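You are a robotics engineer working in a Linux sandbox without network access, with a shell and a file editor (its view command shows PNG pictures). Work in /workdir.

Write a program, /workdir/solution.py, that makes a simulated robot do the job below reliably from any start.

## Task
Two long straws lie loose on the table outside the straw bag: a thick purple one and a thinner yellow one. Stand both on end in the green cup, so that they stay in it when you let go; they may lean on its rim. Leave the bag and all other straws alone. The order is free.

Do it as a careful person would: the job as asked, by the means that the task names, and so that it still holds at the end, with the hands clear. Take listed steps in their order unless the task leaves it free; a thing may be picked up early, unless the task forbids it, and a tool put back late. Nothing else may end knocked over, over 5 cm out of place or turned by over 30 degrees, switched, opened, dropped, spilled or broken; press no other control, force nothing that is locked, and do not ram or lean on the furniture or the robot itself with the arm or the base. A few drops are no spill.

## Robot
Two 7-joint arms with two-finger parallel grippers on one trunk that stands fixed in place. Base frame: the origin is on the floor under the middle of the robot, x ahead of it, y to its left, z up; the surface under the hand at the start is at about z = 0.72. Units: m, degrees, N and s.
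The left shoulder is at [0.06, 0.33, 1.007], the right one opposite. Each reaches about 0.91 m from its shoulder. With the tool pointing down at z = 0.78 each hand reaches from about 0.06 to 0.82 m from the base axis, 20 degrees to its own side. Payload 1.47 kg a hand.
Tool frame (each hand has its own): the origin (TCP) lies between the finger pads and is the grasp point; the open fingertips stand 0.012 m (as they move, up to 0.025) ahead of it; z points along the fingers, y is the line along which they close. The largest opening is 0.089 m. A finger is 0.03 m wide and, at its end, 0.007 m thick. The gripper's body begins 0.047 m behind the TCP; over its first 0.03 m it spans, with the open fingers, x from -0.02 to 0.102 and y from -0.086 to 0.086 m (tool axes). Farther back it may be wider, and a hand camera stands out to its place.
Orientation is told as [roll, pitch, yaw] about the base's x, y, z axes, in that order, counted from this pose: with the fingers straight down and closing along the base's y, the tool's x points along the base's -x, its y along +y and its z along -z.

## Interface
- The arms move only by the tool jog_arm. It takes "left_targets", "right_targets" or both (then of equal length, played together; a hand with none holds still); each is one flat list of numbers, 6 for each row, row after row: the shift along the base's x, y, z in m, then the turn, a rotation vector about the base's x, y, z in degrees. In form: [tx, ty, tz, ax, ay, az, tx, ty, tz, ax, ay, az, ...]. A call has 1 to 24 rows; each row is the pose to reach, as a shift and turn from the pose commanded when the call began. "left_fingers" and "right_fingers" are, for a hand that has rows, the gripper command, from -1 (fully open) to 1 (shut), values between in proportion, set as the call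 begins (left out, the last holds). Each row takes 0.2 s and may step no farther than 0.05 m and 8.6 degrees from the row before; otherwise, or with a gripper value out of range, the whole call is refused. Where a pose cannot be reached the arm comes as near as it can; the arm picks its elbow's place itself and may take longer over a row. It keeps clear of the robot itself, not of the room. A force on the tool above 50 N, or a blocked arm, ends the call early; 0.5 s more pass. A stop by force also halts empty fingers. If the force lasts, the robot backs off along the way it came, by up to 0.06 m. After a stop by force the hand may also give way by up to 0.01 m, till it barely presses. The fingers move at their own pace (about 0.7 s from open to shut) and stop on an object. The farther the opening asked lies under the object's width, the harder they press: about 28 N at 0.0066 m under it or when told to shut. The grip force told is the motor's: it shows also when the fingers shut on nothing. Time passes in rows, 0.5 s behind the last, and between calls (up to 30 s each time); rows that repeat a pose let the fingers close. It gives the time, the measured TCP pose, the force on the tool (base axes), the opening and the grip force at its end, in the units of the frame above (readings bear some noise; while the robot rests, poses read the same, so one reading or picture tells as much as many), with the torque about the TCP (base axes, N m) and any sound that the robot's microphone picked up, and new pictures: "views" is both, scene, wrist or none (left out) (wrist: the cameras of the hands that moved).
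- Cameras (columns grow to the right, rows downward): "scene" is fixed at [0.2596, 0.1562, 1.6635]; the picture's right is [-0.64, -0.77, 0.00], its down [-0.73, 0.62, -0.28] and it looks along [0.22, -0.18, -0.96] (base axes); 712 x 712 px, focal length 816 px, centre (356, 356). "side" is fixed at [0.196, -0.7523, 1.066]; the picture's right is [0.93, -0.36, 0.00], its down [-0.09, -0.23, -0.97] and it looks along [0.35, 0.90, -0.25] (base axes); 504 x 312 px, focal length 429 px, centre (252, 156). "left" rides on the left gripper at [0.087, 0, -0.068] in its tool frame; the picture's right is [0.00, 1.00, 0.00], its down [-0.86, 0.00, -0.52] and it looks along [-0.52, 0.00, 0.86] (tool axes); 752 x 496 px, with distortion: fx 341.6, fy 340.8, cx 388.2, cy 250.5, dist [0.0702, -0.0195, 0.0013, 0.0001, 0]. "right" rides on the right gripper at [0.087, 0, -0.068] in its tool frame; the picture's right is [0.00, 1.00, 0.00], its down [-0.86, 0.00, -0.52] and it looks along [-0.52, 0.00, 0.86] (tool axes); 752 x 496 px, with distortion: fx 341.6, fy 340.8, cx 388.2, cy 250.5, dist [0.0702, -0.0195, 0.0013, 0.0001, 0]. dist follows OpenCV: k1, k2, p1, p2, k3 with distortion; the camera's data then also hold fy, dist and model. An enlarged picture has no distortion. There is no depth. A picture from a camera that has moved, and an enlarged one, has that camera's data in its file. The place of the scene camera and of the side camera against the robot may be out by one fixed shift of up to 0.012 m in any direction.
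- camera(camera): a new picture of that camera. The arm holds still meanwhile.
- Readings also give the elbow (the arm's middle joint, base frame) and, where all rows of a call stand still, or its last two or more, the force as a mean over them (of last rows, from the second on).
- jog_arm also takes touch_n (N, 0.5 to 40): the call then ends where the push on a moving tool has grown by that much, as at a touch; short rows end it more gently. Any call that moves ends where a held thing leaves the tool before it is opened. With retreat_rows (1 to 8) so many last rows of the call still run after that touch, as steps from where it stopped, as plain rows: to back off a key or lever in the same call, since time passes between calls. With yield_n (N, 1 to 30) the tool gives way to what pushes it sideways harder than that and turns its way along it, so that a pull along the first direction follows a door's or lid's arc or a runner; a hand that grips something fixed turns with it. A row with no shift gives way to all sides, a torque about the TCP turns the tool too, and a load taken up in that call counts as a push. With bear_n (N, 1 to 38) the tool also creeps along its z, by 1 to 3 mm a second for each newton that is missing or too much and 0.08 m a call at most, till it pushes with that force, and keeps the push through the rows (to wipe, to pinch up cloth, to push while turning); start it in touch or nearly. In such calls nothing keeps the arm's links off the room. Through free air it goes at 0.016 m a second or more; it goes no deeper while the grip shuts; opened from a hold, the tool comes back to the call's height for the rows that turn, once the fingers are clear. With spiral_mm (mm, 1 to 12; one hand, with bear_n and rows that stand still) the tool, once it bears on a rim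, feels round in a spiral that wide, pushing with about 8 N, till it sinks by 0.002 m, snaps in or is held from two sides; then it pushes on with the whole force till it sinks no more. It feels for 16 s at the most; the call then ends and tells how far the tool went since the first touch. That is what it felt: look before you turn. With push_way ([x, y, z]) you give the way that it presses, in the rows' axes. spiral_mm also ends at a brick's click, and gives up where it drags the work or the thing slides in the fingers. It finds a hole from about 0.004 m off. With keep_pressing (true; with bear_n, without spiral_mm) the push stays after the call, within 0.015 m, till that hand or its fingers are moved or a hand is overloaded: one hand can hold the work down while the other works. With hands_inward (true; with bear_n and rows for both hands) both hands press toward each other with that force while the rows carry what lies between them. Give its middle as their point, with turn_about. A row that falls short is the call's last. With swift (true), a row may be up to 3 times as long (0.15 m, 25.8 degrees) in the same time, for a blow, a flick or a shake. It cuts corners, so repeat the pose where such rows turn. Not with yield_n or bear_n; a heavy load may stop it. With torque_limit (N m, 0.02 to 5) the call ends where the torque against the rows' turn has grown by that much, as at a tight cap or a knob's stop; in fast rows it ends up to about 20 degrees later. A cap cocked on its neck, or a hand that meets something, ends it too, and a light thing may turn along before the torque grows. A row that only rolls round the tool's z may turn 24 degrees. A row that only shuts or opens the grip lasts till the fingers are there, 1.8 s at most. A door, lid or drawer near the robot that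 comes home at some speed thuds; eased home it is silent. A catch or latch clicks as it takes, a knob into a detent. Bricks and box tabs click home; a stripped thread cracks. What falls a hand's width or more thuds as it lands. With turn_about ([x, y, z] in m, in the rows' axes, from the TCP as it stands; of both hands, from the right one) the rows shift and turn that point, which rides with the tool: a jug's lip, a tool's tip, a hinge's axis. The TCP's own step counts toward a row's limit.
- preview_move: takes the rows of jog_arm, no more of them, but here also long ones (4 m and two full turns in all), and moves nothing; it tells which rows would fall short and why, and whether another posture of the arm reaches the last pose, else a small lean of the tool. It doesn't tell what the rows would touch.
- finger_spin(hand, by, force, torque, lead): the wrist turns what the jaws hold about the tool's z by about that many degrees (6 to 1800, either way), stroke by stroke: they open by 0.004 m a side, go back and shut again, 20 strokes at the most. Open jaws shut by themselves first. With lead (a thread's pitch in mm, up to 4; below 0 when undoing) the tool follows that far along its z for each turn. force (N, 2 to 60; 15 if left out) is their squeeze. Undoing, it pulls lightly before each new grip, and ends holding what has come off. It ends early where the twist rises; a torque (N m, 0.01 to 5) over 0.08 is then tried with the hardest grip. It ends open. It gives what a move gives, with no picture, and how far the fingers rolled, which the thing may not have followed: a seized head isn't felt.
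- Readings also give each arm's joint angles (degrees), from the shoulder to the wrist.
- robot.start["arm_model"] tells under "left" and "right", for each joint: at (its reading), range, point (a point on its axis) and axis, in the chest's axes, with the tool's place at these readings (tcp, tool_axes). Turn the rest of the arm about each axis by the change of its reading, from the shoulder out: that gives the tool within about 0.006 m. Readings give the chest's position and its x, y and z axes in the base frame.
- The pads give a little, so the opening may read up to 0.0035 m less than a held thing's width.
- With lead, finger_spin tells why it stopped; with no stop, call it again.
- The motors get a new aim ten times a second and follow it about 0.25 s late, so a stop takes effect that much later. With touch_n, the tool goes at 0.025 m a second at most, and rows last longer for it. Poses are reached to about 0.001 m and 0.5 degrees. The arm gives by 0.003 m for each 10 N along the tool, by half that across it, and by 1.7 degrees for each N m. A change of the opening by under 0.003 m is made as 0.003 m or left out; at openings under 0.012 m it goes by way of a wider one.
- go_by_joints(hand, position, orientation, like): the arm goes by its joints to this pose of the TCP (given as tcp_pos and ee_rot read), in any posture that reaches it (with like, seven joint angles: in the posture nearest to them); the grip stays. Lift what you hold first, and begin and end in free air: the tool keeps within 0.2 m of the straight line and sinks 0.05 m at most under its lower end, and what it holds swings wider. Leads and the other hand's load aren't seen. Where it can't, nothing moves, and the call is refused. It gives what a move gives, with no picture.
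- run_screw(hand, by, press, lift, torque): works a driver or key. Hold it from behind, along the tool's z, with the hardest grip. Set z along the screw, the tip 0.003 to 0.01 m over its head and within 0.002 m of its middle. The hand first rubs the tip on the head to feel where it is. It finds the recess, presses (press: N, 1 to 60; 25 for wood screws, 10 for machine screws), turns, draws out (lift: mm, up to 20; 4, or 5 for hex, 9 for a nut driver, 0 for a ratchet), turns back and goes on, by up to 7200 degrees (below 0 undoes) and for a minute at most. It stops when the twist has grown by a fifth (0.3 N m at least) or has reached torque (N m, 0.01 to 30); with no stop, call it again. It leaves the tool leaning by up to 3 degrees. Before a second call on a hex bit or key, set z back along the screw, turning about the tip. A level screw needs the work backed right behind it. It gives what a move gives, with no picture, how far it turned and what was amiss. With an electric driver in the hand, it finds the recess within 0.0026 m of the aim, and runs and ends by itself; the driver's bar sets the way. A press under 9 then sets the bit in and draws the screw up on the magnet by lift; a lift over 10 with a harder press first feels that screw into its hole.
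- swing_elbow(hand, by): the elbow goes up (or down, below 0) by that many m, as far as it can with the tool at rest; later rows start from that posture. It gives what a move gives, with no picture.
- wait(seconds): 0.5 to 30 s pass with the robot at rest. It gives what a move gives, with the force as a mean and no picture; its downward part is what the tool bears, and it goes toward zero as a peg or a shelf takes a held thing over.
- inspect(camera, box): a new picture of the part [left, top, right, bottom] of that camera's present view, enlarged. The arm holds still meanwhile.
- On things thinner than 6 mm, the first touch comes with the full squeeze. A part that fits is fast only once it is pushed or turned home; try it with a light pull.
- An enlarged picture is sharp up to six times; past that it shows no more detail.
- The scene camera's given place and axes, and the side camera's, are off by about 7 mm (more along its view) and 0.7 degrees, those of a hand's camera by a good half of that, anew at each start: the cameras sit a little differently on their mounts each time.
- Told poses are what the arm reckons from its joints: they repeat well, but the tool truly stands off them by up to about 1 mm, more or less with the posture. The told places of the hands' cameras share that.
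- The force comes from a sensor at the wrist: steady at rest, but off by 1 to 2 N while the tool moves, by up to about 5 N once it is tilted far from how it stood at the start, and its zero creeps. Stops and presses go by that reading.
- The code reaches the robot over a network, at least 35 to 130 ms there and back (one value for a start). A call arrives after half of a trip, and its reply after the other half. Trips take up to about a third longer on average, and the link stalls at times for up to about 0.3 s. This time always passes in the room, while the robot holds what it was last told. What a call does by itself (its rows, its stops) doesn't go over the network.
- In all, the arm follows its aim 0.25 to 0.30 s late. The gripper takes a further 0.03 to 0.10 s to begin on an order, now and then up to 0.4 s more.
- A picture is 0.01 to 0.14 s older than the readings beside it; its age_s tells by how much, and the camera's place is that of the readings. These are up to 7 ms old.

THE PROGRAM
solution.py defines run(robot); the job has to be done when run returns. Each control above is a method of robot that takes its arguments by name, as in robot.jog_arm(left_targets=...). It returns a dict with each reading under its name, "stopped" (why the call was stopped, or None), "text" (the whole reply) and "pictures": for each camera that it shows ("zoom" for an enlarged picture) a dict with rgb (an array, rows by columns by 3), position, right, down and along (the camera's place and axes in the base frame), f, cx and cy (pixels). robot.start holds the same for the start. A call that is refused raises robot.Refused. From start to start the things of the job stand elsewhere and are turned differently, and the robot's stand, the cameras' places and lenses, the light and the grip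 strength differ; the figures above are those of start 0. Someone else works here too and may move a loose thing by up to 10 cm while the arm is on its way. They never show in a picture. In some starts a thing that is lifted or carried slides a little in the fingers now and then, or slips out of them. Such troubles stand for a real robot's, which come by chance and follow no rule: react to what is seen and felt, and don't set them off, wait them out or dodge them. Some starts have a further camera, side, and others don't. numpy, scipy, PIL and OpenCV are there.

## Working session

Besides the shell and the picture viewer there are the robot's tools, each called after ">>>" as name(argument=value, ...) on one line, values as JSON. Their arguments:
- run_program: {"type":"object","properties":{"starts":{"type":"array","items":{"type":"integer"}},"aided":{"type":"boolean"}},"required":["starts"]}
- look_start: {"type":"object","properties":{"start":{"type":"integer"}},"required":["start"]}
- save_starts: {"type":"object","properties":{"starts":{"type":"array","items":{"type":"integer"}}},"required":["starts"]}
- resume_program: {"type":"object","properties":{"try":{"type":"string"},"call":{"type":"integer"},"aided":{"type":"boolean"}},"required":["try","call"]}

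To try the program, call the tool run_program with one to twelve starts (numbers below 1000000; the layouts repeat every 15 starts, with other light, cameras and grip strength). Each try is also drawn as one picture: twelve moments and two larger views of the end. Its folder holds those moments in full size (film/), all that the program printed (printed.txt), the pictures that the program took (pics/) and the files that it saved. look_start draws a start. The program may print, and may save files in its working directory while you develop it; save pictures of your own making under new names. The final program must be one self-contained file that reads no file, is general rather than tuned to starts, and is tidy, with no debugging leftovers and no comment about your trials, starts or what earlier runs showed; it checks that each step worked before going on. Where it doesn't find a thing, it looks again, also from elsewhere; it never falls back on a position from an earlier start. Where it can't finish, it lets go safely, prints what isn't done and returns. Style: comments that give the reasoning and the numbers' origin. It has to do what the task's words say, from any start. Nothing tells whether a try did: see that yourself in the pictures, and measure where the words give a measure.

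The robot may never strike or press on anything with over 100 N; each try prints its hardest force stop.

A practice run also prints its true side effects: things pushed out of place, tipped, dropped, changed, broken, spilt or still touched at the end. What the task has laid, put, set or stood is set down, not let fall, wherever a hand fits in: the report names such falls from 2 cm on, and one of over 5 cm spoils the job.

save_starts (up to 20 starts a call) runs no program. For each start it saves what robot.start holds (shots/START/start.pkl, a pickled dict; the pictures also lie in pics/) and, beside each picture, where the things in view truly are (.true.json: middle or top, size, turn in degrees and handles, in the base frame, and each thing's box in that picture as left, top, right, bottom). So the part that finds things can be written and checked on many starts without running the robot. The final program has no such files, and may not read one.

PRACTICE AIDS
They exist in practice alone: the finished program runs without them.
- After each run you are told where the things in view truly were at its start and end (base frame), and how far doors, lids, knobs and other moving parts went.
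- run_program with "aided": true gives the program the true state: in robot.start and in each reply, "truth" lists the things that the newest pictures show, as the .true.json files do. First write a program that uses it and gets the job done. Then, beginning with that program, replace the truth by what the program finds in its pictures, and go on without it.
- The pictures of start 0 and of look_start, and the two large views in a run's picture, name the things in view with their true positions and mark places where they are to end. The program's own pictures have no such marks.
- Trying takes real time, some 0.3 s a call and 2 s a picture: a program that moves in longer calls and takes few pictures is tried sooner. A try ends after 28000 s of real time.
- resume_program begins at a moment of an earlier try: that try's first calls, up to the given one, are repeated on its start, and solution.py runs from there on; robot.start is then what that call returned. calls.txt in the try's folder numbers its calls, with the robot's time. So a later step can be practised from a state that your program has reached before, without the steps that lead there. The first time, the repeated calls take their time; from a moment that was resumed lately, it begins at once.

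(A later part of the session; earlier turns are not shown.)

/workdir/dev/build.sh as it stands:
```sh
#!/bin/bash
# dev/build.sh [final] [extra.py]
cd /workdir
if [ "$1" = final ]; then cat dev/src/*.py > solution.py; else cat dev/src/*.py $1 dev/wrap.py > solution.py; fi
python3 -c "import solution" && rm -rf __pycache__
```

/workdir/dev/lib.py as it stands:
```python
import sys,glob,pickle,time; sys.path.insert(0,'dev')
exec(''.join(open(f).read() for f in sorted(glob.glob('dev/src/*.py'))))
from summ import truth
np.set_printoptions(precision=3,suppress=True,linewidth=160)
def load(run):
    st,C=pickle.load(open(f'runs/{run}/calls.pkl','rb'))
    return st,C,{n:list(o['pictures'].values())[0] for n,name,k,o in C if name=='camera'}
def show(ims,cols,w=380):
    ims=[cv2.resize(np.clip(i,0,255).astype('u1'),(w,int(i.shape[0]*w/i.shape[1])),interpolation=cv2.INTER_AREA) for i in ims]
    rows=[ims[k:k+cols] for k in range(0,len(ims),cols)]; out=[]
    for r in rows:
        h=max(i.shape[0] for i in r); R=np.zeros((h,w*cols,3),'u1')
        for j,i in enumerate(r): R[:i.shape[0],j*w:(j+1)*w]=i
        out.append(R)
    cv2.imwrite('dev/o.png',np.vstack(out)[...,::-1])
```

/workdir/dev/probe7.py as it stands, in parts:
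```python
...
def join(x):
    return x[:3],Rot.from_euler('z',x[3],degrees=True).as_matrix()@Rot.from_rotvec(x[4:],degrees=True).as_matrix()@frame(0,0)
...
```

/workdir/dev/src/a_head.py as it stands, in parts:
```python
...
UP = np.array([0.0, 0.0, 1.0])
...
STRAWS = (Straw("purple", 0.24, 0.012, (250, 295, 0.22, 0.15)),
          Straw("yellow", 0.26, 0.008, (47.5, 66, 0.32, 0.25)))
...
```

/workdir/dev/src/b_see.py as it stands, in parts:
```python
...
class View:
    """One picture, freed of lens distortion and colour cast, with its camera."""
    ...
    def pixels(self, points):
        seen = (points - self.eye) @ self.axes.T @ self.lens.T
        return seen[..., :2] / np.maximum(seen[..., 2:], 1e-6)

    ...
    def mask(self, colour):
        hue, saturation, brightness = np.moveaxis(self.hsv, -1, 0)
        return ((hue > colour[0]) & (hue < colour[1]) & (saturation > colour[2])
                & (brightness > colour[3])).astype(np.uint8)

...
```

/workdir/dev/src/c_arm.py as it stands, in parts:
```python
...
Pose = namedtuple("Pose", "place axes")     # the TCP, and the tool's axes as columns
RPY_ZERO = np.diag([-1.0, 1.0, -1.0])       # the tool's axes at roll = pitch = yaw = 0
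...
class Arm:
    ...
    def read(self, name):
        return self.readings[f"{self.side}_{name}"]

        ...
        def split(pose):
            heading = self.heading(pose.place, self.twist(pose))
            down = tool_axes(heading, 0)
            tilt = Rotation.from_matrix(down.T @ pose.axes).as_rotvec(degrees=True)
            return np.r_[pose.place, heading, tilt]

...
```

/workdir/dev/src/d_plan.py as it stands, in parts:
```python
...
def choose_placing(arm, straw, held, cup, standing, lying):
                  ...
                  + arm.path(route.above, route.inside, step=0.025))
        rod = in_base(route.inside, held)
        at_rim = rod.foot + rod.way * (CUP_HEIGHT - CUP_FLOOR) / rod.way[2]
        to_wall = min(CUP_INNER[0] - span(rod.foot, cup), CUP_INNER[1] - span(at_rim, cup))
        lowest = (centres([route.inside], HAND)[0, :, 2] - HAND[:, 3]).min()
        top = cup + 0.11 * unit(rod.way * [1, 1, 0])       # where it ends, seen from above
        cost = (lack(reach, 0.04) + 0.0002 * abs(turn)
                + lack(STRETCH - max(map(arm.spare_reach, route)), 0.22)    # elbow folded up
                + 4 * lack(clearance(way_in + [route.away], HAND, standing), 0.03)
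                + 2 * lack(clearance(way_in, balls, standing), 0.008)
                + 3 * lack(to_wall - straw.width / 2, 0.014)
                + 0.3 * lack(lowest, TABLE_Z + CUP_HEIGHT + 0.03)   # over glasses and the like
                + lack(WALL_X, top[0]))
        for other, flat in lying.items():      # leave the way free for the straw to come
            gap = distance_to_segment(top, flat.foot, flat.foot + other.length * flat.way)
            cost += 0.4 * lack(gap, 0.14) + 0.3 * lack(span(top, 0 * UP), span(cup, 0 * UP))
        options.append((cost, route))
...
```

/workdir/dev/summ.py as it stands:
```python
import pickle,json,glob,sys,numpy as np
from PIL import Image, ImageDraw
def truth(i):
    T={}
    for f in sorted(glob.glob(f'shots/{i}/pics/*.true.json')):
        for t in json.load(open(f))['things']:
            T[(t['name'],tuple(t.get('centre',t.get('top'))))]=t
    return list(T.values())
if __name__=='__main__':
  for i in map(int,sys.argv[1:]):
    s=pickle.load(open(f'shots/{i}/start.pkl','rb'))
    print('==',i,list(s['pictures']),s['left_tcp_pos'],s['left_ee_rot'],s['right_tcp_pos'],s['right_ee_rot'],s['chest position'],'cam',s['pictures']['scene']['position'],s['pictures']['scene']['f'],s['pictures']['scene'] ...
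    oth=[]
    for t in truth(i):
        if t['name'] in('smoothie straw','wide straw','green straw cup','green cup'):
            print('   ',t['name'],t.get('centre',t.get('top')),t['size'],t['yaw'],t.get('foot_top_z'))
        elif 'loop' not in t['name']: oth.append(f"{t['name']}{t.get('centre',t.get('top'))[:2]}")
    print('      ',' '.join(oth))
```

```bash
cd /workdir
grep -v 'fing ' runs/011_start8/log.txt | cut -c1-175 | sed -n '5,200p' | grep -v 'find_lying\|find_cup' | sed 's/smoo/Y/; s/wide/P/; s/gree/C/; s/, /,/g'
```

```text
5 camera scene TRUE Y[0.389,0.033,0.724] C[0.84,-0.243,0.724] P[0.652,-0.063,0.726]
6 camera left TRUE Y[0.389,0.033,0.724] C[0.84,-0.243,0.724] P[0.652,-0.063,0.726]
7 camera right TRUE Y[0.389,0.033,0.724] C[0.84,-0.243,0.724] P[0.652,-0.063,0.726]
  >locate_cup() = [0.842,-0.24,0.72]
  >find_standing(purple) = None
  >locate_lying(purple) = ([0.772,-0.019,0.726] [-0.916,-0.402,0.])
  >find_standing(yellow) = None
  >locate_lying(yellow) = ([0.461,0.141,0.724] [-0.461,-0.887,-0.])
  >choose_grasp(purple) = (right P[0.617,-0.087,0.748]z[0.19,0.084,-0.978] 0.165)
8 go_ right t18.4 [0.5734,-0.1063,1.0998] o88.7/0.1 q[-39,17,73,90,-19,73,-168] 
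9 preview_move every row is in reach
11 jog right t21.6 [0.6166,-0.0869,0.8775] o40.5/0.1 q[-22,36,54,103,-40,48,-155] 
12 camera right TRUE Y[0.389,0.033,0.724] C[0.84,-0.243,0.724] P[0.652,-0.063,0.726]
13 jog right t22.6 [0.6125,-0.075,0.8776] o40.5/0.2 q[-21,36,54,102,-40,48,-154] 
14 jog right t27.6 [0.6113,-0.0755,0.7679] o40.5/0.1 q[-14,46,43,104,-51,37,-146] 
15 camera right TRUE Y[0.389,0.033,0.724] C[0.84,-0.243,0.724] P[0.652,-0.063,0.726]
16 jog right t28.5 [0.6153,-0.074,0.7667] o40.5/0.1 q[-13,46,43,103,-51,38,-147] 
17 jog right t31.6 [0.6156,-0.0734,0.7471] o40.5/0.1 q[-12,49,41,102,-52,36,-146] stopped in row 13 (right hand): the force on the tool changed by as much as was asked; the
18 jog right t32.4 [0.6167,-0.0732,0.7482] o40.5/0.0 q[-12,49,41,102,-52,36,-146] 
38 jog right t54.6 [0.6149,-0.074,0.8777] o11.9/0.5 q[-19,36,53,102,-40,48,-154] 
39 camera right TRUE Y[0.389,0.033,0.724] C[0.84,-0.243,0.724] P[0.649,-0.059,0.856]
40 jog right t56.5 [0.5683,-0.0949,1.0998] o11.9/0.7 q[-35,15,70,91,-17,72,-168] 
41 jog right t62.0 [0.6427,-0.273,1.1134] o11.9/0.8 q[-39,16,43,83,12,73,-66] 
42 jog right t65.0 [0.6796,-0.3614,1.1199] o11.9/0.3 q[-43,-2,40,114,3,22,-2] 
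43 go_ left t66.2 [0.5957,0.1657,1.0992] o88.7/0.1 q[-11,1,15,106,45,62,95] 
44 camera left TRUE Y[0.389,0.033,0.724] C[0.84,-0.243,0.724] P[0.677,-0.362,1.077]
45 camera scene TRUE Y[0.389,0.033,0.724] C[0.84,-0.243,0.724] P[0.677,-0.362,1.077]
46 camera right TRUE Y[0.389,0.033,0.724] C[0.84,-0.243,0.724] P[0.677,-0.362,1.077]
  >find_held(left#44 purple) = ([-0.146,0.,0.047] [0.978,0.,-0.21])
  >locate_cup() = [0.842,-0.249,0.72]
47 preview_move every row is in reach
  >choose_placing(right purple) = (P[0.749,-0.259,1.091]z[0.934,0.097,-0.344] P[0.848,-0.249,1.011]z[0.934,0.097,-0.344] P[0.839,-0.214,0.873]z[0.942,0.032,-0.334] P[0.763,-0.
48 jog right t69.6 [0.7486,-0.2598,1.0899] o11.9/1.2 q[19,16,-18,116,-15,-22,17] 
49 jog right t71.0 [0.8486,-0.2487,1.012] o11.9/0.6 q[14,41,-16,91,-19,-23,26] 
50 camera left TRUE Y[0.389,0.033,0.724] C[0.84,-0.243,0.724] P[0.865,-0.247,0.971]
51 camera scene TRUE Y[0.389,0.033,0.724] C[0.84,-0.243,0.724] P[0.865,-0.247,0.969]
  >find_held(left#50 purple) = ([-0.145,0.,0.049] [0.978,-0.,-0.208])
52 jog right t74.3 [0.8388,-0.2121,0.8736] o11.9/0.8 q[33,62,-35,90,2,-34,12] 
53 camera left TRUE Y[0.389,0.033,0.724] C[0.84,-0.244,0.724] P[0.856,-0.222,0.837]
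54 camera scene TRUE Y[0.389,0.033,0.724] C[0.84,-0.244,0.724] P[0.856,-0.222,0.836]
  >find_held(left#53 purple) = ([-0.139,-0.,0.044] [0.982,0.,-0.189])
56 jog right t77.7 [0.7636,-0.2157,0.8999] o40.1/0.0 q[41,49,-37,112,2,-42,9] 
57 jog right t79.3 [0.7639,-0.2165,1.0405] o40.1/0.1 q[44,30,-41,113,-3,-26,3] 
58 jog right t81.3 [0.6132,-0.2399,1.0998] o40.1/0.1 q[94,-14,-65,137,54,-39,-69] 
60 go_ left t83.8 [0.4498,0.4409,1.1009] o88.7/0.0 q[-26,-12,-3,110,22,87,76] 
61 go_ right t87.5 [0.4504,-0.4394,1.1] o88.7/0.1 q[-29,-12,0,110,22,87,76] 
62 camera scene TRUE Y[0.389,0.033,0.724] C[0.84,-0.244,0.724] P[0.857,-0.214,0.824]
63 camera left TRUE Y[0.389,0.033,0.724] C[0.84,-0.244,0.724] P[0.857,-0.214,0.824]
64 camera right TRUE Y[0.389,0.033,0.724] C[0.84,-0.244,0.724] P[0.857,-0.214,0.824]
  >locate_cup() = [0.841,-0.241,0.72]
  >find_standing(purple) = ([0.855,-0.263,0.724] [0.075,0.491,0.868])
  >find_standing(yellow) = None
  >locate_lying(yellow) = ([0.461,0.141,0.724] [-0.461,-0.887,-0.])
  >choose_grasp(yellow) = (right P[0.419,0.061,0.748]z[-0.096,-0.185,-0.978] 0.165)
65 go_ right t91.4 [0.4198,0.0607,1.0996] o88.7/0.1 q[47,25,2,60,-4,106,-14] 
66 preview_move every row is in reach
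68 jog right t94.5 [0.4187,0.0612,0.8781] o39.4/0.1 q[46,26,4,96,-5,70,-12] 
69 camera right TRUE Y[0.389,0.033,0.724] C[0.84,-0.244,0.724] P[0.857,-0.214,0.824]
70 jog right t96.2 [0.4076,0.0584,0.8777] o39.4/0.1 q[46,24,4,99,-4,69,-11] 
71 jog right t101.2 [0.4072,0.0576,0.7668] o39.4/0.1 q[48,34,1,103,-4,55,-10] 
72 camera right TRUE Y[0.389,0.033,0.724] C[0.84,-0.244,0.724] P[0.857,-0.214,0.824]
73 jog right t102.1 [0.4032,0.051,0.7682] o39.4/0.1 q[48,32,1,106,-5,54,-10] 
74 jog right t105.2 [0.4037,0.0516,0.7476] o39.4/0.1 q[48,35,1,106,-4,52,-10] stopped in row 13 (right hand): the force on the tool changed by as much as was asked; the
75 jog right t106.0 [0.4036,0.0515,0.7483] o39.4/0.0 q[48,35,1,106,-4,52,-10] 
91 jog right t123.9 [0.4038,0.0505,0.878] o8.2/1.4 q[47,22,2,101,-4,68,-11] 
92 camera right TRUE Y[0.393,0.03,0.854] C[0.84,-0.244,0.724] P[0.857,-0.214,0.824]
93 jog right t125.8 [0.4038,0.0504,1.0985] o8.2/1.0 q[46,20,4,68,-4,104,-12] 
94 jog right t129.4 [0.6795,-0.3624,1.1218] o8.2/1.5 q[16,-1,-18,114,-1,23,1] 
95 go_ left t130.7 [0.5951,0.1646,1.0987] o88.7/0.2 q[-9,1,13,106,45,62,96] 
96 camera left TRUE Y[0.686,-0.364,1.089] C[0.84,-0.244,0.724] P[0.857,-0.214,0.824]
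97 camera scene TRUE Y[0.686,-0.364,1.089] C[0.84,-0.244,0.724] P[0.857,-0.214,0.824]
98 camera right TRUE Y[0.686,-0.363,1.089] C[0.84,-0.244,0.724] P[0.857,-0.214,0.824]
  >find_held(left#96 yellow) = ([-0.142,0.,0.048] [0.978,0.,-0.211])
  >locate_cup() = [0.842,-0.25,0.72]
  >find_standing(purple) = ([0.856,-0.272,0.724] [0.075,0.491,0.868])
99 preview_move every row is in reach
  >choose_placing(right yellow) = (P[0.739,-0.284,1.087]z[0.877,0.334,-0.345] P[0.833,-0.249,1.007]z[0.877,0.334,-0.345] P[0.815,-0.218,0.87]z[0.902,0.274,-0.334] P[0.743,-0.2
100 jog right t133.7 [0.7391,-0.2836,1.0865] o8.2/0.7 q[8,11,-4,105,110,17,-116] 
101 jog right t135.9 [0.8325,-0.2496,1.0075] o8.2/1.4 q[13,35,-9,83,116,18,-118] 
102 camera left TRUE Y[0.851,-0.243,0.981] C[0.84,-0.244,0.724] P[0.857,-0.214,0.824]
103 camera scene TRUE Y[0.851,-0.243,0.981] C[0.84,-0.244,0.724] P[0.857,-0.214,0.824]
  >find_held(left#102 yellow) = ([-0.139,-0.,0.05] [0.978,-0.,-0.21])
104 jog right t139.9 [0.8157,-0.2179,0.8698] o8.2/1.9 q[27,46,-24,88,154,28,-161] 
105 camera left TRUE Y[0.836,-0.217,0.846] C[0.84,-0.244,0.724] P[0.857,-0.214,0.825]
106 camera scene TRUE Y[0.836,-0.217,0.845] C[0.84,-0.244,0.724] P[0.857,-0.214,0.825]
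  >find_held(left#105 yellow) = ([-0.139,0.,0.045] [0.984,0.,-0.176])
108 jog right t143.3 [0.7429,-0.2406,0.8964] o40.1/0.0 q[41,34,-38,110,154,35,-161] 
109 jog right t144.7 [0.7422,-0.2403,1.0368] o40.1/0.0 q[42,20,-37,105,135,19,-147] 
110 jog right t146.9 [0.6161,-0.257,1.0998] o40.1/0.0 q[43,-12,-31,123,144,3,-170] 
112 go_ left t150.2 [0.4509,0.4391,1.1002] o88.7/0.2 q[-29,-12,0,110,22,88,75] 
113 go_ right t155.9 [0.4501,-0.4399,1.0995] o88.4/0.0 q[-27,-12,-1,110,22,87,76] 
114 camera scene TRUE Y[0.848,-0.203,0.831] C[0.84,-0.244,0.724] P[0.857,-0.214,0.825]
115 camera left TRUE Y[0.848,-0.203,0.831] C[0.84,-0.244,0.724] P[0.857,-0.214,0.825]
116 camera right TRUE Y[0.848,-0.203,0.831] C[0.84,-0.244,0.724] P[0.857,-0.214,0.825]
  >locate_cup() = [0.841,-0.242,0.72]
  >find_standing(purple) = ([0.84,-0.263,0.724] [0.096,0.434,0.896])
  >find_standing(yellow) = ([0.838,-0.265,0.724] [0.107,0.528,0.842])
```

View /workdir/runs/011_start8/film.png

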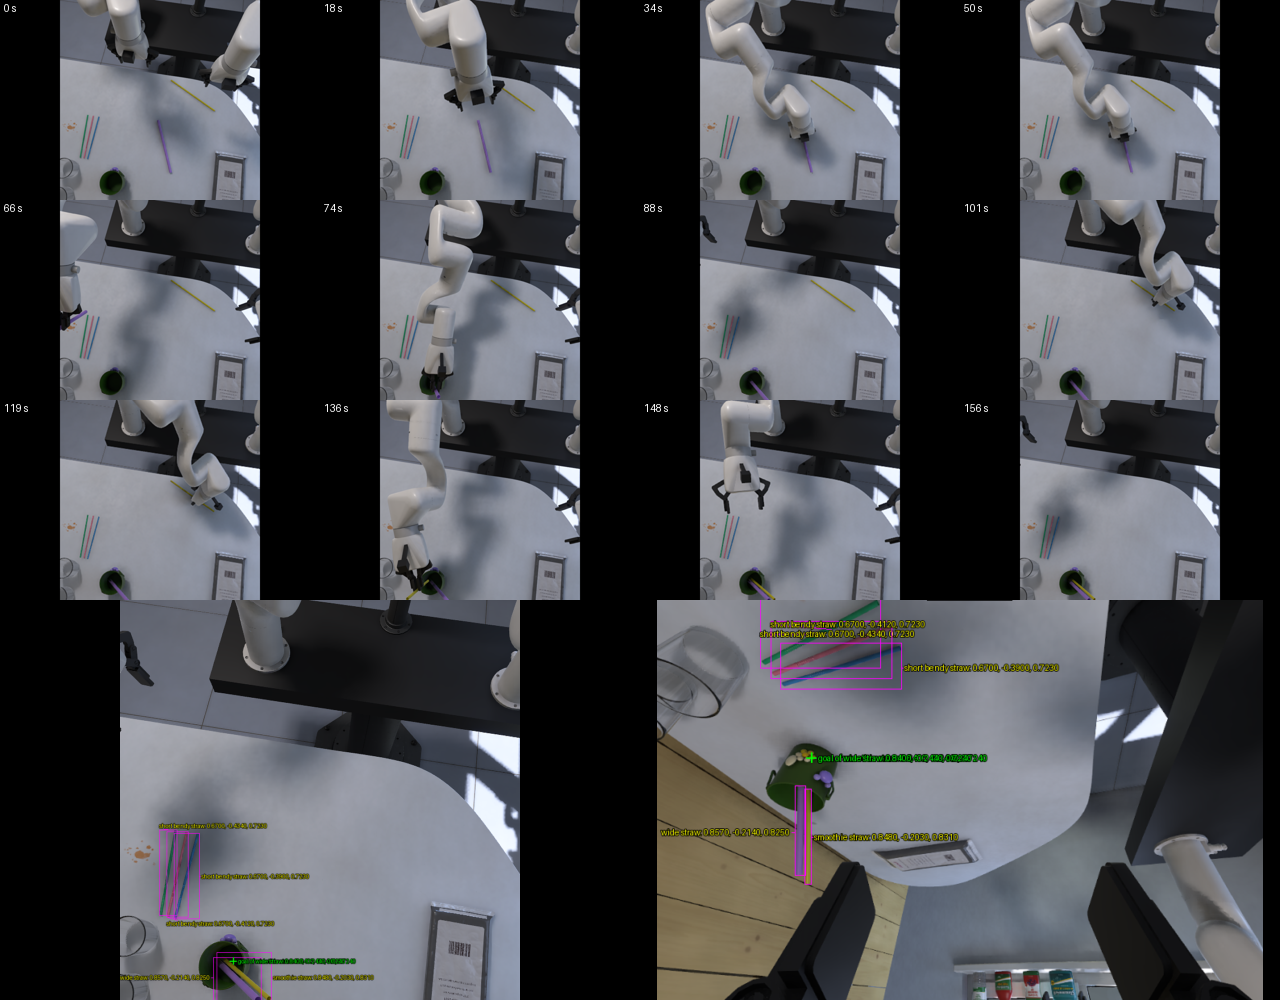

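```bash
cd /workdir; sed -i 's/\[route.away\], HAND, standing), 0.03)/[route.away], HAND, standing), 0.04)/' dev/src/d_plan.py; dev/build.sh
cat > dev/rs.py <<'E'
"""short summary of runs: python3 dev/rs.py 012"""
import sys,glob,re
for d in sorted(glob.glob(f'runs/{sys.argv[1]}_*'),key=lambda d:int(d.split('start')[1])):
    try: L=open(d+'/log.txt').read().split('\n')
    except OSError: continue
    out=[]; n=0
    for l in L:
        if '>choose_grasp' in l: out.append('\n   '+re.sub(r'P\[.*\] ','',l.strip()[14:]))
        elif '>find_held' in l:
            m=re.search(r'= \(\[(.*?),.*?,(.*?)\] \[.*?,.*?,(.*?)\]',l); out.append('h(%.0f,%.0f,%.0f)'%(-float(m[1])*1e3,float(m[2])*1e3,-57.3*float(m[3])) if m else 'hNone')
        elif ' fing ' in l and len(l.split(' f ')[-1].split())==3:
            n+=1; last=l.split(' f ')[-1]
        elif ' jog ' in l and n: out.append(f'pinch{n}[{last}]'); n=0
        if 'REFUSED' in l or 'Traceback' in l or ('preview' in l and 'every row' not in l): out.append('<'+l[:50]+'>')
        if ' jog ' in l and l.split('] ')[-1].strip() and 'changed by as much' not in l: out.append('<'+l.split()[0]+' '+l.split('] ')[-1][:70]+'>')
    print(d[5:],' '.join(out))
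E
```

```text
(no output)
```

>>> run_program(starts=[1000,1001,1002,1003,1004,1005,1006,1007,1008,1009], aided=true)

```text
start 1000: the program ran to its end; ended at 178 s after 144 calls; force stops 0; side effects: none; picture: runs/012_start1000/film.png
truly, at the start (base frame, m): smoothie straw middle [0.408, 0.123, 0.724], turned 43.0 degrees; green cup top [0.711, 0.103, 0.724], turned 124.0 degrees; wide straw middle [0.669, -0.111, 0.726], turned 68.0 degrees; far loop of the green cup middle [0.664, 0.111, 0.793], turned to 0.0 degrees (shut 0.0, open 160.0); green straw cup middle [0.705, 0.098, 0.772], turned 124.0 degrees; short bendy straw middle [0.67, -0.355, 0.723], turned 0.0 degrees; straw bag middle [0.804, 0.282, 0.731]; short bendy straw middle [0.67, -0.377, 0.723], turned 3.0 degrees; short bendy straw middle [0.67, -0.399, 0.723], turned 6.0 degrees
truly, at the end (base frame, m): smoothie straw middle [0.739, 0.072, 0.832], turned -35.0 degrees; green cup top [0.711, 0.103, 0.724], turned 124.0 degrees; wide straw middle [0.709, 0.137, 0.824], turned -80.0 degrees; short bendy straw middle [0.67, -0.399, 0.723], turned 6.0 degrees; short bendy straw middle [0.67, -0.377, 0.723], turned 3.0 degrees; short bendy straw middle [0.67, -0.355, 0.723], turned 0.0 degrees
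truly, parts that move: far loop of the green cup turns from 0 (shut) to 160 (open) degrees: 0 at the start, 0 to 0 on the way, 0 at the end; near loop of the green cup turns from 0 (shut) to 160 (open) degrees: 0 at the start, 0 to 0 on the way, 0 at the end
Done: both straws stand in the cup.

start 1001: the program ran to its end; ended at 91 s after 90 calls; force stops 0; side effects: none; picture: runs/012_start1001/film.png
truly, at the start (base frame, m): smoothie straw middle [0.287, 0.02, 0.724], turned -120.0 degrees; green cup top [0.864, 0.03, 0.724], turned -67.0 degrees; wide straw middle [0.689, -0.145, 0.726], turned 35.0 degrees; straw bag middle [0.704, 0.232, 0.731]; near loop of the green cup middle [0.82, 0.046, 0.793], turned to 0.0 degrees (shut 0.0, open 160.0); short bendy straw middle [0.524, -0.34, 0.723], turned 0.0 degrees; short bendy straw middle [0.524, -0.362, 0.723], turned 3.0 degrees; short bendy straw middle [0.524, -0.384, 0.723], turned 6.0 degrees; green straw cup middle [0.87, 0.034, 0.772], turned -67.0 degrees; far loop of the green cup middle [0.908, 0.013, 0.793], turned to 0.0 degrees (shut 0.0, open 160.0); tumbler middle [0.674, -0.4, 0.766], turned -90.0 degrees
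truly, at the end (base frame, m): smoothie straw middle [0.87, 0.07, 0.831], turned -95.0 degrees; green cup top [0.864, 0.03, 0.724], turned -67.0 degrees; wide straw middle [0.689, -0.145, 0.726], turned 35.0 degrees; short bendy straw middle [0.524, -0.384, 0.723], turned 6.0 degrees; short bendy straw middle [0.524, -0.362, 0.723], turned 3.0 degrees; short bendy straw middle [0.524, -0.34, 0.723], turned 0.0 degrees; tumbler middle [0.674, -0.4, 0.766], turned -90.0 degrees; teaspoon middle [0.654, -0.52, 0.727], turned -10.0 degrees
truly, parts that move: near loop of the green cup turns from 0 (shut) to 160 (open) degrees: 0 at the start, 0 to 0 on the way, 0 at the end; far loop of the green cup turns from 0 (shut) to 160 (open) degrees: 0 at the start, 0 to 0 on the way, 0 at the end
Setback: no straw is found on the table within reach
Setback: no straw is found on the table within reach
Setback: no straw is found on the table within reach
Setback: no straw is found on the table within reach
Setback: no straw is found on the table within reach
Setback: no straw is found on the table within reach
Setback: no straw is found on the table within reach
Setback: no straw is found on the table within reach
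Setback: no straw is found on the table within reach
Not done: not seen standing in the cup: purple straw.

start 1002: the program ran to its end; ended at 350 s after 280 calls; force stops 0; side effects: none; picture: runs/012_start1002/film.png
truly, at the start (base frame, m): smoothie straw middle [0.447, -0.088, 0.724], turned 37.0 degrees; green cup top [0.623, 0.06, 0.724], turned 2.0 degrees; wide straw middle [0.603, -0.198, 0.726], turned 97.0 degrees; short bendy straw middle [0.516, -0.34, 0.723], turned 0.0 degrees; short bendy straw middle [0.516, -0.362, 0.723], turned 3.0 degrees; short bendy straw middle [0.516, -0.384, 0.723], turned 6.0 degrees; tumbler middle [0.666, -0.4, 0.766], turned -90.0 degrees; near loop of the green cup middle [0.592, 0.024, 0.793], turned to 0.0 degrees (shut 0.0, open 160.0); far loop of the green cup middle [0.654, 0.095, 0.793], turned to 0.0 degrees (shut 0.0, open 160.0); green straw cup middle [0.622, 0.067, 0.772], turned 2.0 degrees; teaspoon middle [0.646, -0.52, 0.727], turned -10.0 degrees; tumbler middle [0.776, -0.39, 0.766], turned -90.0 degrees; tumbler middle [0.781, -0.49, 0.766], turned -90.0 degrees; coaster middle [0.626, -0.63, 0.723], turned -90.0 degrees; straw bag middle [0.704, 0.232, 0.731]; water jug middle [0.766, -0.65, 0.825], turned -110.0 degrees
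truly, at the end (base frame, m): smoothie straw middle [0.617, 0.101, 0.832], turned -94.0 degrees; green cup top [0.623, 0.06, 0.724], turned 2.0 degrees; wide straw middle [0.654, 0.046, 0.824], turned -32.0 degrees; short bendy straw middle [0.516, -0.384, 0.723], turned 6.0 degrees; short bendy straw middle [0.516, -0.362, 0.723], turned 3.0 degrees; short bendy straw middle [0.516, -0.34, 0.723], turned 0.0 degrees; tumbler middle [0.666, -0.4, 0.766], turned -90.0 degrees; teaspoon middle [0.646, -0.52, 0.727], turned -10.0 degrees
truly, parts that move: near loop of the green cup turns from 0 (shut) to 160 (open) degrees: 0 at the start, 0 to 0 on the way, 0 at the end; far loop of the green cup turns from 0 (shut) to 160 (open) degrees: 0 at the start, 0 to 0 on the way, 0 at the end
Setback: the yellow straw could not be brought into the cup
Done: both straws stand in the cup.

start 1003: the program ran to its end; ended at 165 s after 140 calls; force stops 0; side effects: none; picture: runs/012_start1003/film.png
truly, at the start (base frame, m): smoothie straw middle [0.415, 0.223, 0.724], turned -143.0 degrees; green cup top [0.59, 0.134, 0.724], turned -173.0 degrees; wide straw middle [0.494, -0.058, 0.726], turned -151.0 degrees; far loop of the green cup middle [0.562, 0.096, 0.793], turned to 0.0 degrees (shut 0.0, open 160.0); near loop of the green cup middle [0.618, 0.172, 0.793], turned to 0.0 degrees (shut 0.0, open 160.0); green straw cup middle [0.592, 0.127, 0.772], turned -173.0 degrees; short bendy straw middle [0.514, -0.29, 0.723], turned 0.0 degrees; straw bag middle [0.704, 0.282, 0.731]; short bendy straw middle [0.514, -0.312, 0.723], turned 3.0 degrees; tumbler middle [0.664, -0.35, 0.766], turned -90.0 degrees; short bendy straw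 middle [0.514, -0.334, 0.723], turned 6.0 degrees; tumbler middle [0.774, -0.34, 0.766], turned -90.0 degrees
truly, at the end (base frame, m): smoothie straw middle [0.579, 0.174, 0.832], turned 91.0 degrees; green cup top [0.59, 0.134, 0.724], turned -173.0 degrees; wide straw middle [0.622, 0.123, 0.824], turned 154.0 degrees; short bendy straw middle [0.514, -0.334, 0.723], turned 6.0 degrees; short bendy straw middle [0.514, -0.312, 0.723], turned 3.0 degrees; short bendy straw middle [0.514, -0.29, 0.723], turned 0.0 degrees; tumbler middle [0.664, -0.35, 0.766], turned -90.0 degrees; teaspoon middle [0.644, -0.47, 0.727], turned -10.0 degrees; coaster middle [0.624, -0.58, 0.723], turned -90.0 degrees; near loop of the green cup middle [0.618, 0.172, 0.793], turned to 0.0 degrees (shut 0.0, open 160.0)
truly, parts that move: far loop of the green cup turns from 0 (shut) to 160 (open) degrees: 0 at the start, 0 to 0 on the way, 0 at the end; near loop of the green cup turns from 0 (shut) to 160 (open) degrees: 0 at the start, 0 to 0 on the way, 0 at the end
Done: both straws stand in the cup.

start 1004: the program ran to its end; ended at 144 s after 112 calls; force stops 0; side effects: none; picture: runs/012_start1004/film.png
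truly, at the start (base frame, m): smoothie straw middle [0.373, -0.119, 0.724], turned 146.0 degrees; green cup top [0.58, 0.009, 0.724], turned -59.0 degrees; wide straw middle [0.719, -0.155, 0.726], turned -157.0 degrees; near loop of the green cup middle [0.534, 0.019, 0.793], turned to 0.0 degrees (shut 0.0, open 160.0); green straw cup middle [0.586, 0.014, 0.772], turned -59.0 degrees; far loop of the green cup middle [0.626, -0.001, 0.793], turned to 0.0 degrees (shut 0.0, open 160.0); short bendy straw middle [0.576, -0.34, 0.723], turned 0.0 degrees; short bendy straw middle [0.576, -0.362, 0.723], turned 3.0 degrees; short bendy straw middle [0.576, -0.384, 0.723], turned 6.0 degrees; tumbler middle [0.726, -0.4, 0.766], turned -90.0 degrees; straw bag middle [0.754, 0.232, 0.731]; teaspoon middle [0.706, -0.52, 0.727], turned -10.0 degrees
truly, at the end (base frame, m): smoothie straw middle [0.548, -0.017, 0.832], turned 52.0 degrees; green cup top [0.58, 0.009, 0.724], turned -59.0 degrees; wide straw middle [0.607, -0.013, 0.824], turned -28.0 degrees; short bendy straw middle [0.576, -0.384, 0.723], turned 6.0 degrees; short bendy straw middle [0.576, -0.362, 0.723], turned 3.0 degrees; short bendy straw middle [0.576, -0.34, 0.723], turned 0.0 degrees; tumbler middle [0.726, -0.4, 0.766], turned -90.0 degrees
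truly, parts that move: near loop of the green cup turns from 0 (shut) to 160 (open) degrees: 0 at the start, 0 to 0 on the way, 0 at the end; far loop of the green cup turns from 0 (shut) to 160 (open) degrees: 0 at the start, 0 to 0 on the way, 0 at the end
Done: both straws stand in the cup.

start 1005: the program ran to its end; ended at 192 s after 151 calls; force stops 0; side effects: none; picture: runs/012_start1005/film.png
truly, at the start (base frame, m): smoothie straw middle [0.446, 0.154, 0.724], turned -140.0 degrees; green cup top [0.618, 0.101, 0.724], turned -89.0 degrees; wide straw middle [0.594, -0.171, 0.726], turned 34.0 degrees; near loop of the green cup middle [0.583, 0.133, 0.793], turned to 0.0 degrees (shut 0.0, open 160.0); green straw cup middle [0.626, 0.102, 0.772], turned -89.0 degrees; short bendy straw middle [0.508, -0.34, 0.723], turned 0.0 degrees; short bendy straw middle [0.508, -0.362, 0.723], turned 3.0 degrees; straw bag middle [0.754, 0.232, 0.731]; short bendy straw middle [0.508, -0.384, 0.723], turned 6.0 degrees; tumbler middle [0.658, -0.4, 0.766], turned -90.0 degrees
truly, at the end (base frame, m): smoothie straw middle [0.589, 0.071, 0.831], turned -123.0 degrees; green cup top [0.618, 0.101, 0.724], turned -89.0 degrees; wide straw middle [0.648, 0.084, 0.825], turned -18.0 degrees; short bendy straw middle [0.508, -0.384, 0.723], turned 6.0 degrees; short bendy straw middle [0.508, -0.362, 0.723], turned 3.0 degrees; short bendy straw middle [0.508, -0.34, 0.723], turned 0.0 degrees; tumbler middle [0.658, -0.4, 0.766], turned -90.0 degrees; teaspoon middle [0.638, -0.52, 0.727], turned -10.0 degrees
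truly, parts that move: near loop of the green cup turns from 0 (shut) to 160 (open) degrees: 0 at the start, 0 to 0 on the way, 0 at the end; far loop of the green cup turns from 0 (shut) to 160 (open) degrees: 0 at the start, 0 to 0 on the way, 0 at the end
Done: both straws stand in the cup.

start 1006: the program ran to its end; ended at 150 s after 116 calls; force stops 0; side effects: none; picture: runs/012_start1006/film.png
truly, at the start (base frame, m): smoothie straw middle [0.319, 0.071, 0.724], turned 49.0 degrees; green cup top [0.726, -0.038, 0.724], turned 173.0 degrees; wide straw middle [0.569, -0.01, 0.726], turned 63.0 degrees; straw bag middle [0.754, 0.282, 0.731]; short bendy straw middle [0.571, -0.29, 0.723], turned 0.0 degrees; short bendy straw middle [0.571, -0.312, 0.723], turned 3.0 degrees; short bendy straw middle [0.571, -0.334, 0.723], turned 6.0 degrees; near loop of the green cup middle [0.763, -0.008, 0.793], turned to 0.0 degrees (shut 0.0, open 160.0); far loop of the green cup middle [0.689, -0.068, 0.793], turned to 0.0 degrees (shut 0.0, open 160.0); green straw cup middle [0.726, -0.046, 0.772], turned 173.0 degrees
truly, at the end (base frame, m): smoothie straw middle [0.718, -0.079, 0.832], turned -86.0 degrees; green cup top [0.726, -0.038, 0.724], turned 173.0 degrees; wide straw middle [0.755, -0.02, 0.824], turned -145.0 degrees; short bendy straw middle [0.571, -0.334, 0.723], turned 6.0 degrees; short bendy straw middle [0.571, -0.312, 0.723], turned 3.0 degrees; short bendy straw middle [0.571, -0.29, 0.723], turned 0.0 degrees; tumbler middle [0.721, -0.35, 0.766], turned -90.0 degrees
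truly, parts that move: near loop of the green cup turns from 0 (shut) to 160 (open) degrees: 0 at the start, 0 to 0 on the way, 0 at the end; far loop of the green cup turns from 0 (shut) to 160 (open) degrees: 0 at the start, 0 to 0 on the way, 0 at the end
Done: both straws stand in the cup.

start 1007: the program ran to its end; ended at 177 s after 147 calls; force stops 0; side effects: none; picture: runs/012_start1007/film.png
truly, at the start (base frame, m): smoothie straw middle [0.35, 0.093, 0.724], turned -165.0 degrees; green cup top [0.8, -0.084, 0.724], turned -132.0 degrees; wide straw middle [0.6, -0.103, 0.726], turned 52.0 degrees; short bendy straw middle [0.571, -0.29, 0.723], turned 0.0 degrees; short bendy straw middle [0.571, -0.312, 0.723], turned 3.0 degrees; short bendy straw middle [0.571, -0.334, 0.723], turned 6.0 degrees; straw bag middle [0.754, 0.282, 0.731]; tumbler middle [0.721, -0.35, 0.766], turned -90.0 degrees
truly, at the end (base frame, m): smoothie straw middle [0.828, -0.053, 0.832], turned -146.0 degrees; green cup top [0.8, -0.084, 0.724], turned -132.0 degrees; wide straw middle [0.825, -0.107, 0.825], turned -55.0 degrees; short bendy straw middle [0.571, -0.334, 0.723], turned 6.0 degrees; short bendy straw middle [0.571, -0.312, 0.723], turned 3.0 degrees; short bendy straw middle [0.571, -0.29, 0.723], turned 0.0 degrees
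truly, parts that move: far loop of the green cup turns from 0 (shut) to 160 (open) degrees: 0 at the start, 0 to 0 on the way, 0 at the end; near loop of the green cup turns from 0 (shut) to 160 (open) degrees: 0 at the start, 0 to 0 on the way, 0 at the end
Done: both straws stand in the cup.

start 1008: the program ran to its end; ended at 186 s after 128 calls; force stops 0; side effects: none; picture: runs/012_start1008/film.png
truly, at the start (base frame, m): smoothie straw middle [0.421, 0.115, 0.724], turned 44.0 degrees; green cup top [0.897, 0.072, 0.724], turned -6.0 degrees; wide straw middle [0.67, -0.001, 0.726], turned -24.0 degrees; short bendy straw middle [0.62, -0.259, 0.723], turned 0.0 degrees; short bendy straw middle [0.62, -0.281, 0.723], turned 3.0 degrees; short bendy straw middle [0.62, -0.303, 0.723], turned 6.0 degrees
truly, at the end (base frame, m): smoothie straw middle [0.919, 0.107, 0.831], turned -133.0 degrees; green cup top [0.897, 0.072, 0.724], turned -6.0 degrees; wide straw middle [0.905, 0.039, 0.825], turned 94.0 degrees; short bendy straw middle [0.62, -0.303, 0.723], turned 6.0 degrees; short bendy straw middle [0.62, -0.281, 0.723], turned 3.0 degrees
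truly, parts that move: near loop of the green cup turns from 0 (shut) to 160 (open) degrees: 0 at the start, 0 to 0 on the way, 0 at the end; far loop of the green cup turns from 0 (shut) to 160 (open) degrees: 0 at the start, 0 to 0 on the way, 0 at the end
Done: both straws stand in the cup.

start 1009: the program ran to its end; ended at 213 s after 183 calls; force stops 0; side effects: none; picture: runs/012_start1009/film.png
truly, at the start (base frame, m): smoothie straw middle [0.382, 0.026, 0.724], turned 67.0 degrees; green cup top [0.741, -0.114, 0.724], turned -177.0 degrees; wide straw middle [0.628, 0.006, 0.726], turned -175.0 degrees; short bendy straw middle [0.527, -0.34, 0.723], turned 0.0 degrees; short bendy straw middle [0.527, -0.362, 0.723], turned 3.0 degrees; short bendy straw middle [0.527, -0.384, 0.723], turned 6.0 degrees; far loop of the green cup middle [0.71, -0.15, 0.793], turned to 0.0 degrees (shut 0.0, open 160.0); tumbler middle [0.677, -0.4, 0.766], turned -90.0 degrees; straw bag middle [0.704, 0.232, 0.731]; green straw cup middle [0.742, -0.122, 0.772], turned -177.0 degrees; tumbler middle [0.787, -0.39, 0.766], turned -90.0 degrees; teaspoon middle [0.657, -0.52, 0.727], turned -10.0 degrees; tumbler middle [0.792, -0.49, 0.766], turned -90.0 degrees; coaster middle [0.637, -0.63, 0.723], turned -90.0 degrees
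truly, at the end (base frame, m): smoothie straw middle [0.74, -0.156, 0.832], turned -76.0 degrees; green cup top [0.741, -0.114, 0.724], turned -177.0 degrees; wide straw middle [0.771, -0.099, 0.824], turned 35.0 degrees; short bendy straw middle [0.527, -0.384, 0.723], turned 6.0 degrees; short bendy straw middle [0.527, -0.362, 0.723], turned 3.0 degrees; short bendy straw middle [0.527, -0.34, 0.723], turned 0.0 degrees; tumbler middle [0.677, -0.4, 0.766], turned -90.0 degrees; teaspoon middle [0.657, -0.52, 0.727], turned -10.0 degrees
truly, parts that move: far loop of the green cup turns from 0 (shut) to 160 (open) degrees: 0 at the start, 0 to 0 on the way, 0 at the end; near loop of the green cup turns from 0 (shut) to 160 (open) degrees: 0 at the start, 0 to 0 on the way, 0 at the end
Done: both straws stand in the cup.
```

```bash
cd /workdir; python3 dev/rs.py 012
```

```text
012_start1000 
   purple) = (right 0.165) pinch10[0.9 0.6 1.0] h(157,53,12) h(157,51,12) h(153,50,12) 
   yellow) = (right 0.165) pinch6[1.1 1.4 0.8] h(155,53,12) h(152,50,12) h(152,51,12)
012_start1001 
   purple) = None 
   yellow) = (right 0.180) pinch5[0.8 1.3 1.0] h(176,59,13) h(179,60,13) h(167,60,13) 
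   purple) = None 
   purple) = None 
   purple) = None 
   purple) = None 
   purple) = None 
   purple) = None 
   purple) = None 
   purple) = None 
   purple) = None
012_start1002 
   purple) = (right 0.165) pinch6[0.8 1.0 0.8] h(153,55,12) h(158,56,12) h(154,54,12) 
   yellow) = (right 0.165) pinch1[1.4 0.8 0.6] h(150,56,11) h(155,56,11) h(167,64,13) h(151,56,11) h(155,56,11) h(182,66,13) h(150,57,11) h(154,56,11) h(166,64,13) h(151,57,11) h(154,56,11) h(186,67,13) h(151,56,11) h(154,56,11) h(164,65,13) 
   yellow) = (right 0.165) pinch8[0.4 1.2 0.8] h(156,58,12) h(159,58,12) h(173,65,13) h(157,59,12) h(158,58,12) h(175,66,13) h(156,59,12) h(159,58,12) h(172,65,13) h(156,59,12) h(159,58,12) h(168,65,13)
012_start1003 
   purple) = (right 0.165) pinch12[0.8 1.2 1.1] h(157,56,12) h(157,55,12) h(155,56,12) 
   yellow) = (left 0.165) pinch3[0.7 1.3 1.2] h(150,54,11) h(152,55,11) h(151,52,11)
012_start1004 
   purple) = (right 0.165) pinch4[0.9 0.8 0.9] h(142,55,12) h(143,54,12) h(142,52,12) 
   yellow) = (left 0.165) pinch4[1.0 0.4 1.1] h(150,53,12) h(151,58,12) h(146,54,11)
012_start1005 
   purple) = (right 0.165) pinch15[0.6 0.9 0.9] h(154,53,12) h(157,59,12) h(153,59,12) 
   yellow) = (left 0.165) pinch3[0.8 1.0 1.1] h(140,53,12) h(141,52,12) h(141,44,10)
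012_start1006 
   purple) = (left 0.165) pinch1[0.8 0.5 1.1] h(152,59,12) h(155,58,12) h(144,81,19) h(152,59,12) h(155,59,12) h(150,66,15) 
   yellow) = (right 0.165) pinch4[1.2 0.7 0.6] h(155,64,12) h(160,68,12) h(155,66,12)
012_start1007 
   purple) = (right 0.165) pinch14[0.9 0.4 1.1] h(154,55,12) h(158,59,12) h(153,57,12) 
   yellow) = (left 0.165) pinch3[0.7 0.8 1.0] h(150,59,12) h(154,57,12) h(151,56,12)
012_start1008 
   purple) = (left 0.165) pinch5[0.9 0.5 1.4] h(157,54,12) h(157,52,12) h(154,49,12) 
   yellow) = (left 0.165) pinch4[0.9 1.2 1.3] h(152,53,12) h(159,54,12) h(150,51,12)
012_start1009 
   purple) = (left 0.165) pinch15[0.7 1.0 0.4] h(161,58,12) h(164,59,12) h(149,89,21) h(160,58,12) h(161,58,12) h(159,60,12) 
   yellow) = (right 0.165) pinch7[0.6 0.9 1.0] h(152,62,12) h(155,59,12) h(153,57,12)
```

```bash
cd /workdir; cat >> dev/lib.py <<'E'
def rows(run):
    """(n, camera, picture, truth dict, readings) for each picture of a run"""
    st,C=pickle.load(open(f'runs/{run}/calls.pkl','rb')); last=st; out=[]
    for n,name,k,o in C:
        if 'left_tcp_pos' in o: last=o
        if name=='camera':
            T=o.get('truth') or []; T=T.get('things',T) if isinstance(T,dict) else T
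            out.append((n,k['camera'],o['pictures'][k['camera']],{t['name']:np.array(t.get('centre',t.get('top'))) for t in T},last))
    return st,out
def pose_of(o,h): return Pose(np.array(o[h+'_tcp_pos']),Rotation.from_euler('xyz',o[h+'_ee_rot'],degrees=True).as_matrix()@RPY_ZERO)
NAME={'purple':'wide straw','yellow':'smoothie straw'}
E
cat > dev/t3.py <<'E'
exec(open('dev/lib.py').read())
import re,os
ims=[]
for d in sorted(glob.glob('runs/012_*')):
    r=d[5:]; L=open(d+'/log.txt').read(); st,R=rows(r); R={x[0]:x for x in R}; out=[]
    for m in re.finditer(r'>find_held\((\w+)#(\d+) (\w+)\) = \(\[(.*?)\] \[(.*?)\]',L):
        n=int(m[2]); s=[s for s in STRAWS if s.name==m[3]][0]; h='left' if m[1]=='right' else 'right'
        _,_,pic,T,o=R[n]; p=pose_of(o,h)
        if NAME[s.name] not in T: continue
        c=(T[NAME[s.name]]-p.place)@p.axes
        foot=np.array(eval(m[4])); way=np.array(eval(m[5])); e=foot+way*s.length/2-c
        out.append(f"{s.name[0]}{(c*1e3).round().astype(int)}e{e[0]*1e3:.0f},{e[2]*1e3:.0f}".replace(' ',',').replace(',,',',').replace(',,',','))
        if abs(way[2])>0.225 and len(ims)<6 and r[-1] in '269' and (r[-1]!='2' or len(ims)<2):
            v=View(pic); im=v.rgb*170; im[v.mask(s.colour)>0]=[255,0,0]; u=v.pixels(p.place-0.05*UP)
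            ims.append(cv2.getRectSubPix(im.astype('f4'),(260,260),tuple(u.astype(float))))
    print(r[9:],' '.join(out[:3]+out[-3:]))
show(ims,6,260)
E
python3 dev/t3.py
```

```text
1000 p[-34,0,30]e-6,-3 p[-33,-1,29]e-6,-4 p[-34,-1,29]e-2,-4 y[-21,0,28]e-7,-2 y[-20,-1,28]e-5,-5 y[-20,-1,28]e-5,-5
1001 y[-38,0,33]e-11,-2 y[-38,1,33]e-14,-2 y[-38,1,33]e-2,-2 y[-38,0,33]e-11,-2 y[-38,1,33]e-14,-2 y[-38,1,33]e-2,-2
1002 p[-36,0,30]e1,1 p[-37,0,30]e-4,2 p[-38,0,30]e1,-1 y[-30,-1,31]e1,2 y[-29,0,30]e-2,1 y[-29,0,31]e-13,5
1003 p[-41,1,31]e1,-0 p[-41,0,31]e1,-1 p[-41,1,31]e3,-0 y[-22,0,28]e-1,-0 y[-22,0,29]e-3,0 y[-21,0,28]e-2,-2
1004 p[-25,0,28]e0,2 p[-25,-1,28]e-1,1 p[-25,0,27]e1,-0 y[-30,-1,30]e7,-4 y[-29,0,30]e5,0 y[-27,0,29]e9,0
1005 p[-40,0,30]e3,-1 p[-41,1,30]e1,4 p[-39,0,31]e3,4 y[-12,0,26]e-1,-1 y[-11,1,27]e-3,-2 y[-12,0,25]e-1,-3
1006 p[-35,0,29]e0,5 p[-35,-1,29]e-3,3 p[-35,0,29]e4,12 y[-33,-2,32]e5,5 y[-35,-1,31]e2,10 y[-35,-1,30]e7,9
1007 p[-37,0,30]e1,0 p[-37,0,30]e-4,4 p[-36,0,30]e1,1 y[-25,0,29]e2,2 y[-25,1,30]e-2,0 y[-25,1,30]e1,-0
1008 p[-38,0,30]e-1,-1 p[-38,0,30]e-2,-4 p[-38,-1,30]e2,-6 y[-24,0,28]e-1,-2 y[-23,-1,29]e-9,-1 y[-23,-1,29]e0,-4
1009 p[-46,-1,31]e2,2 p[-46,0,32]e-1,2 p[-45,0,32]e8,13 y[-21,0,28]e-4,7 y[-21,0,29]e-7,4 y[-21,0,29]e-4,2
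```

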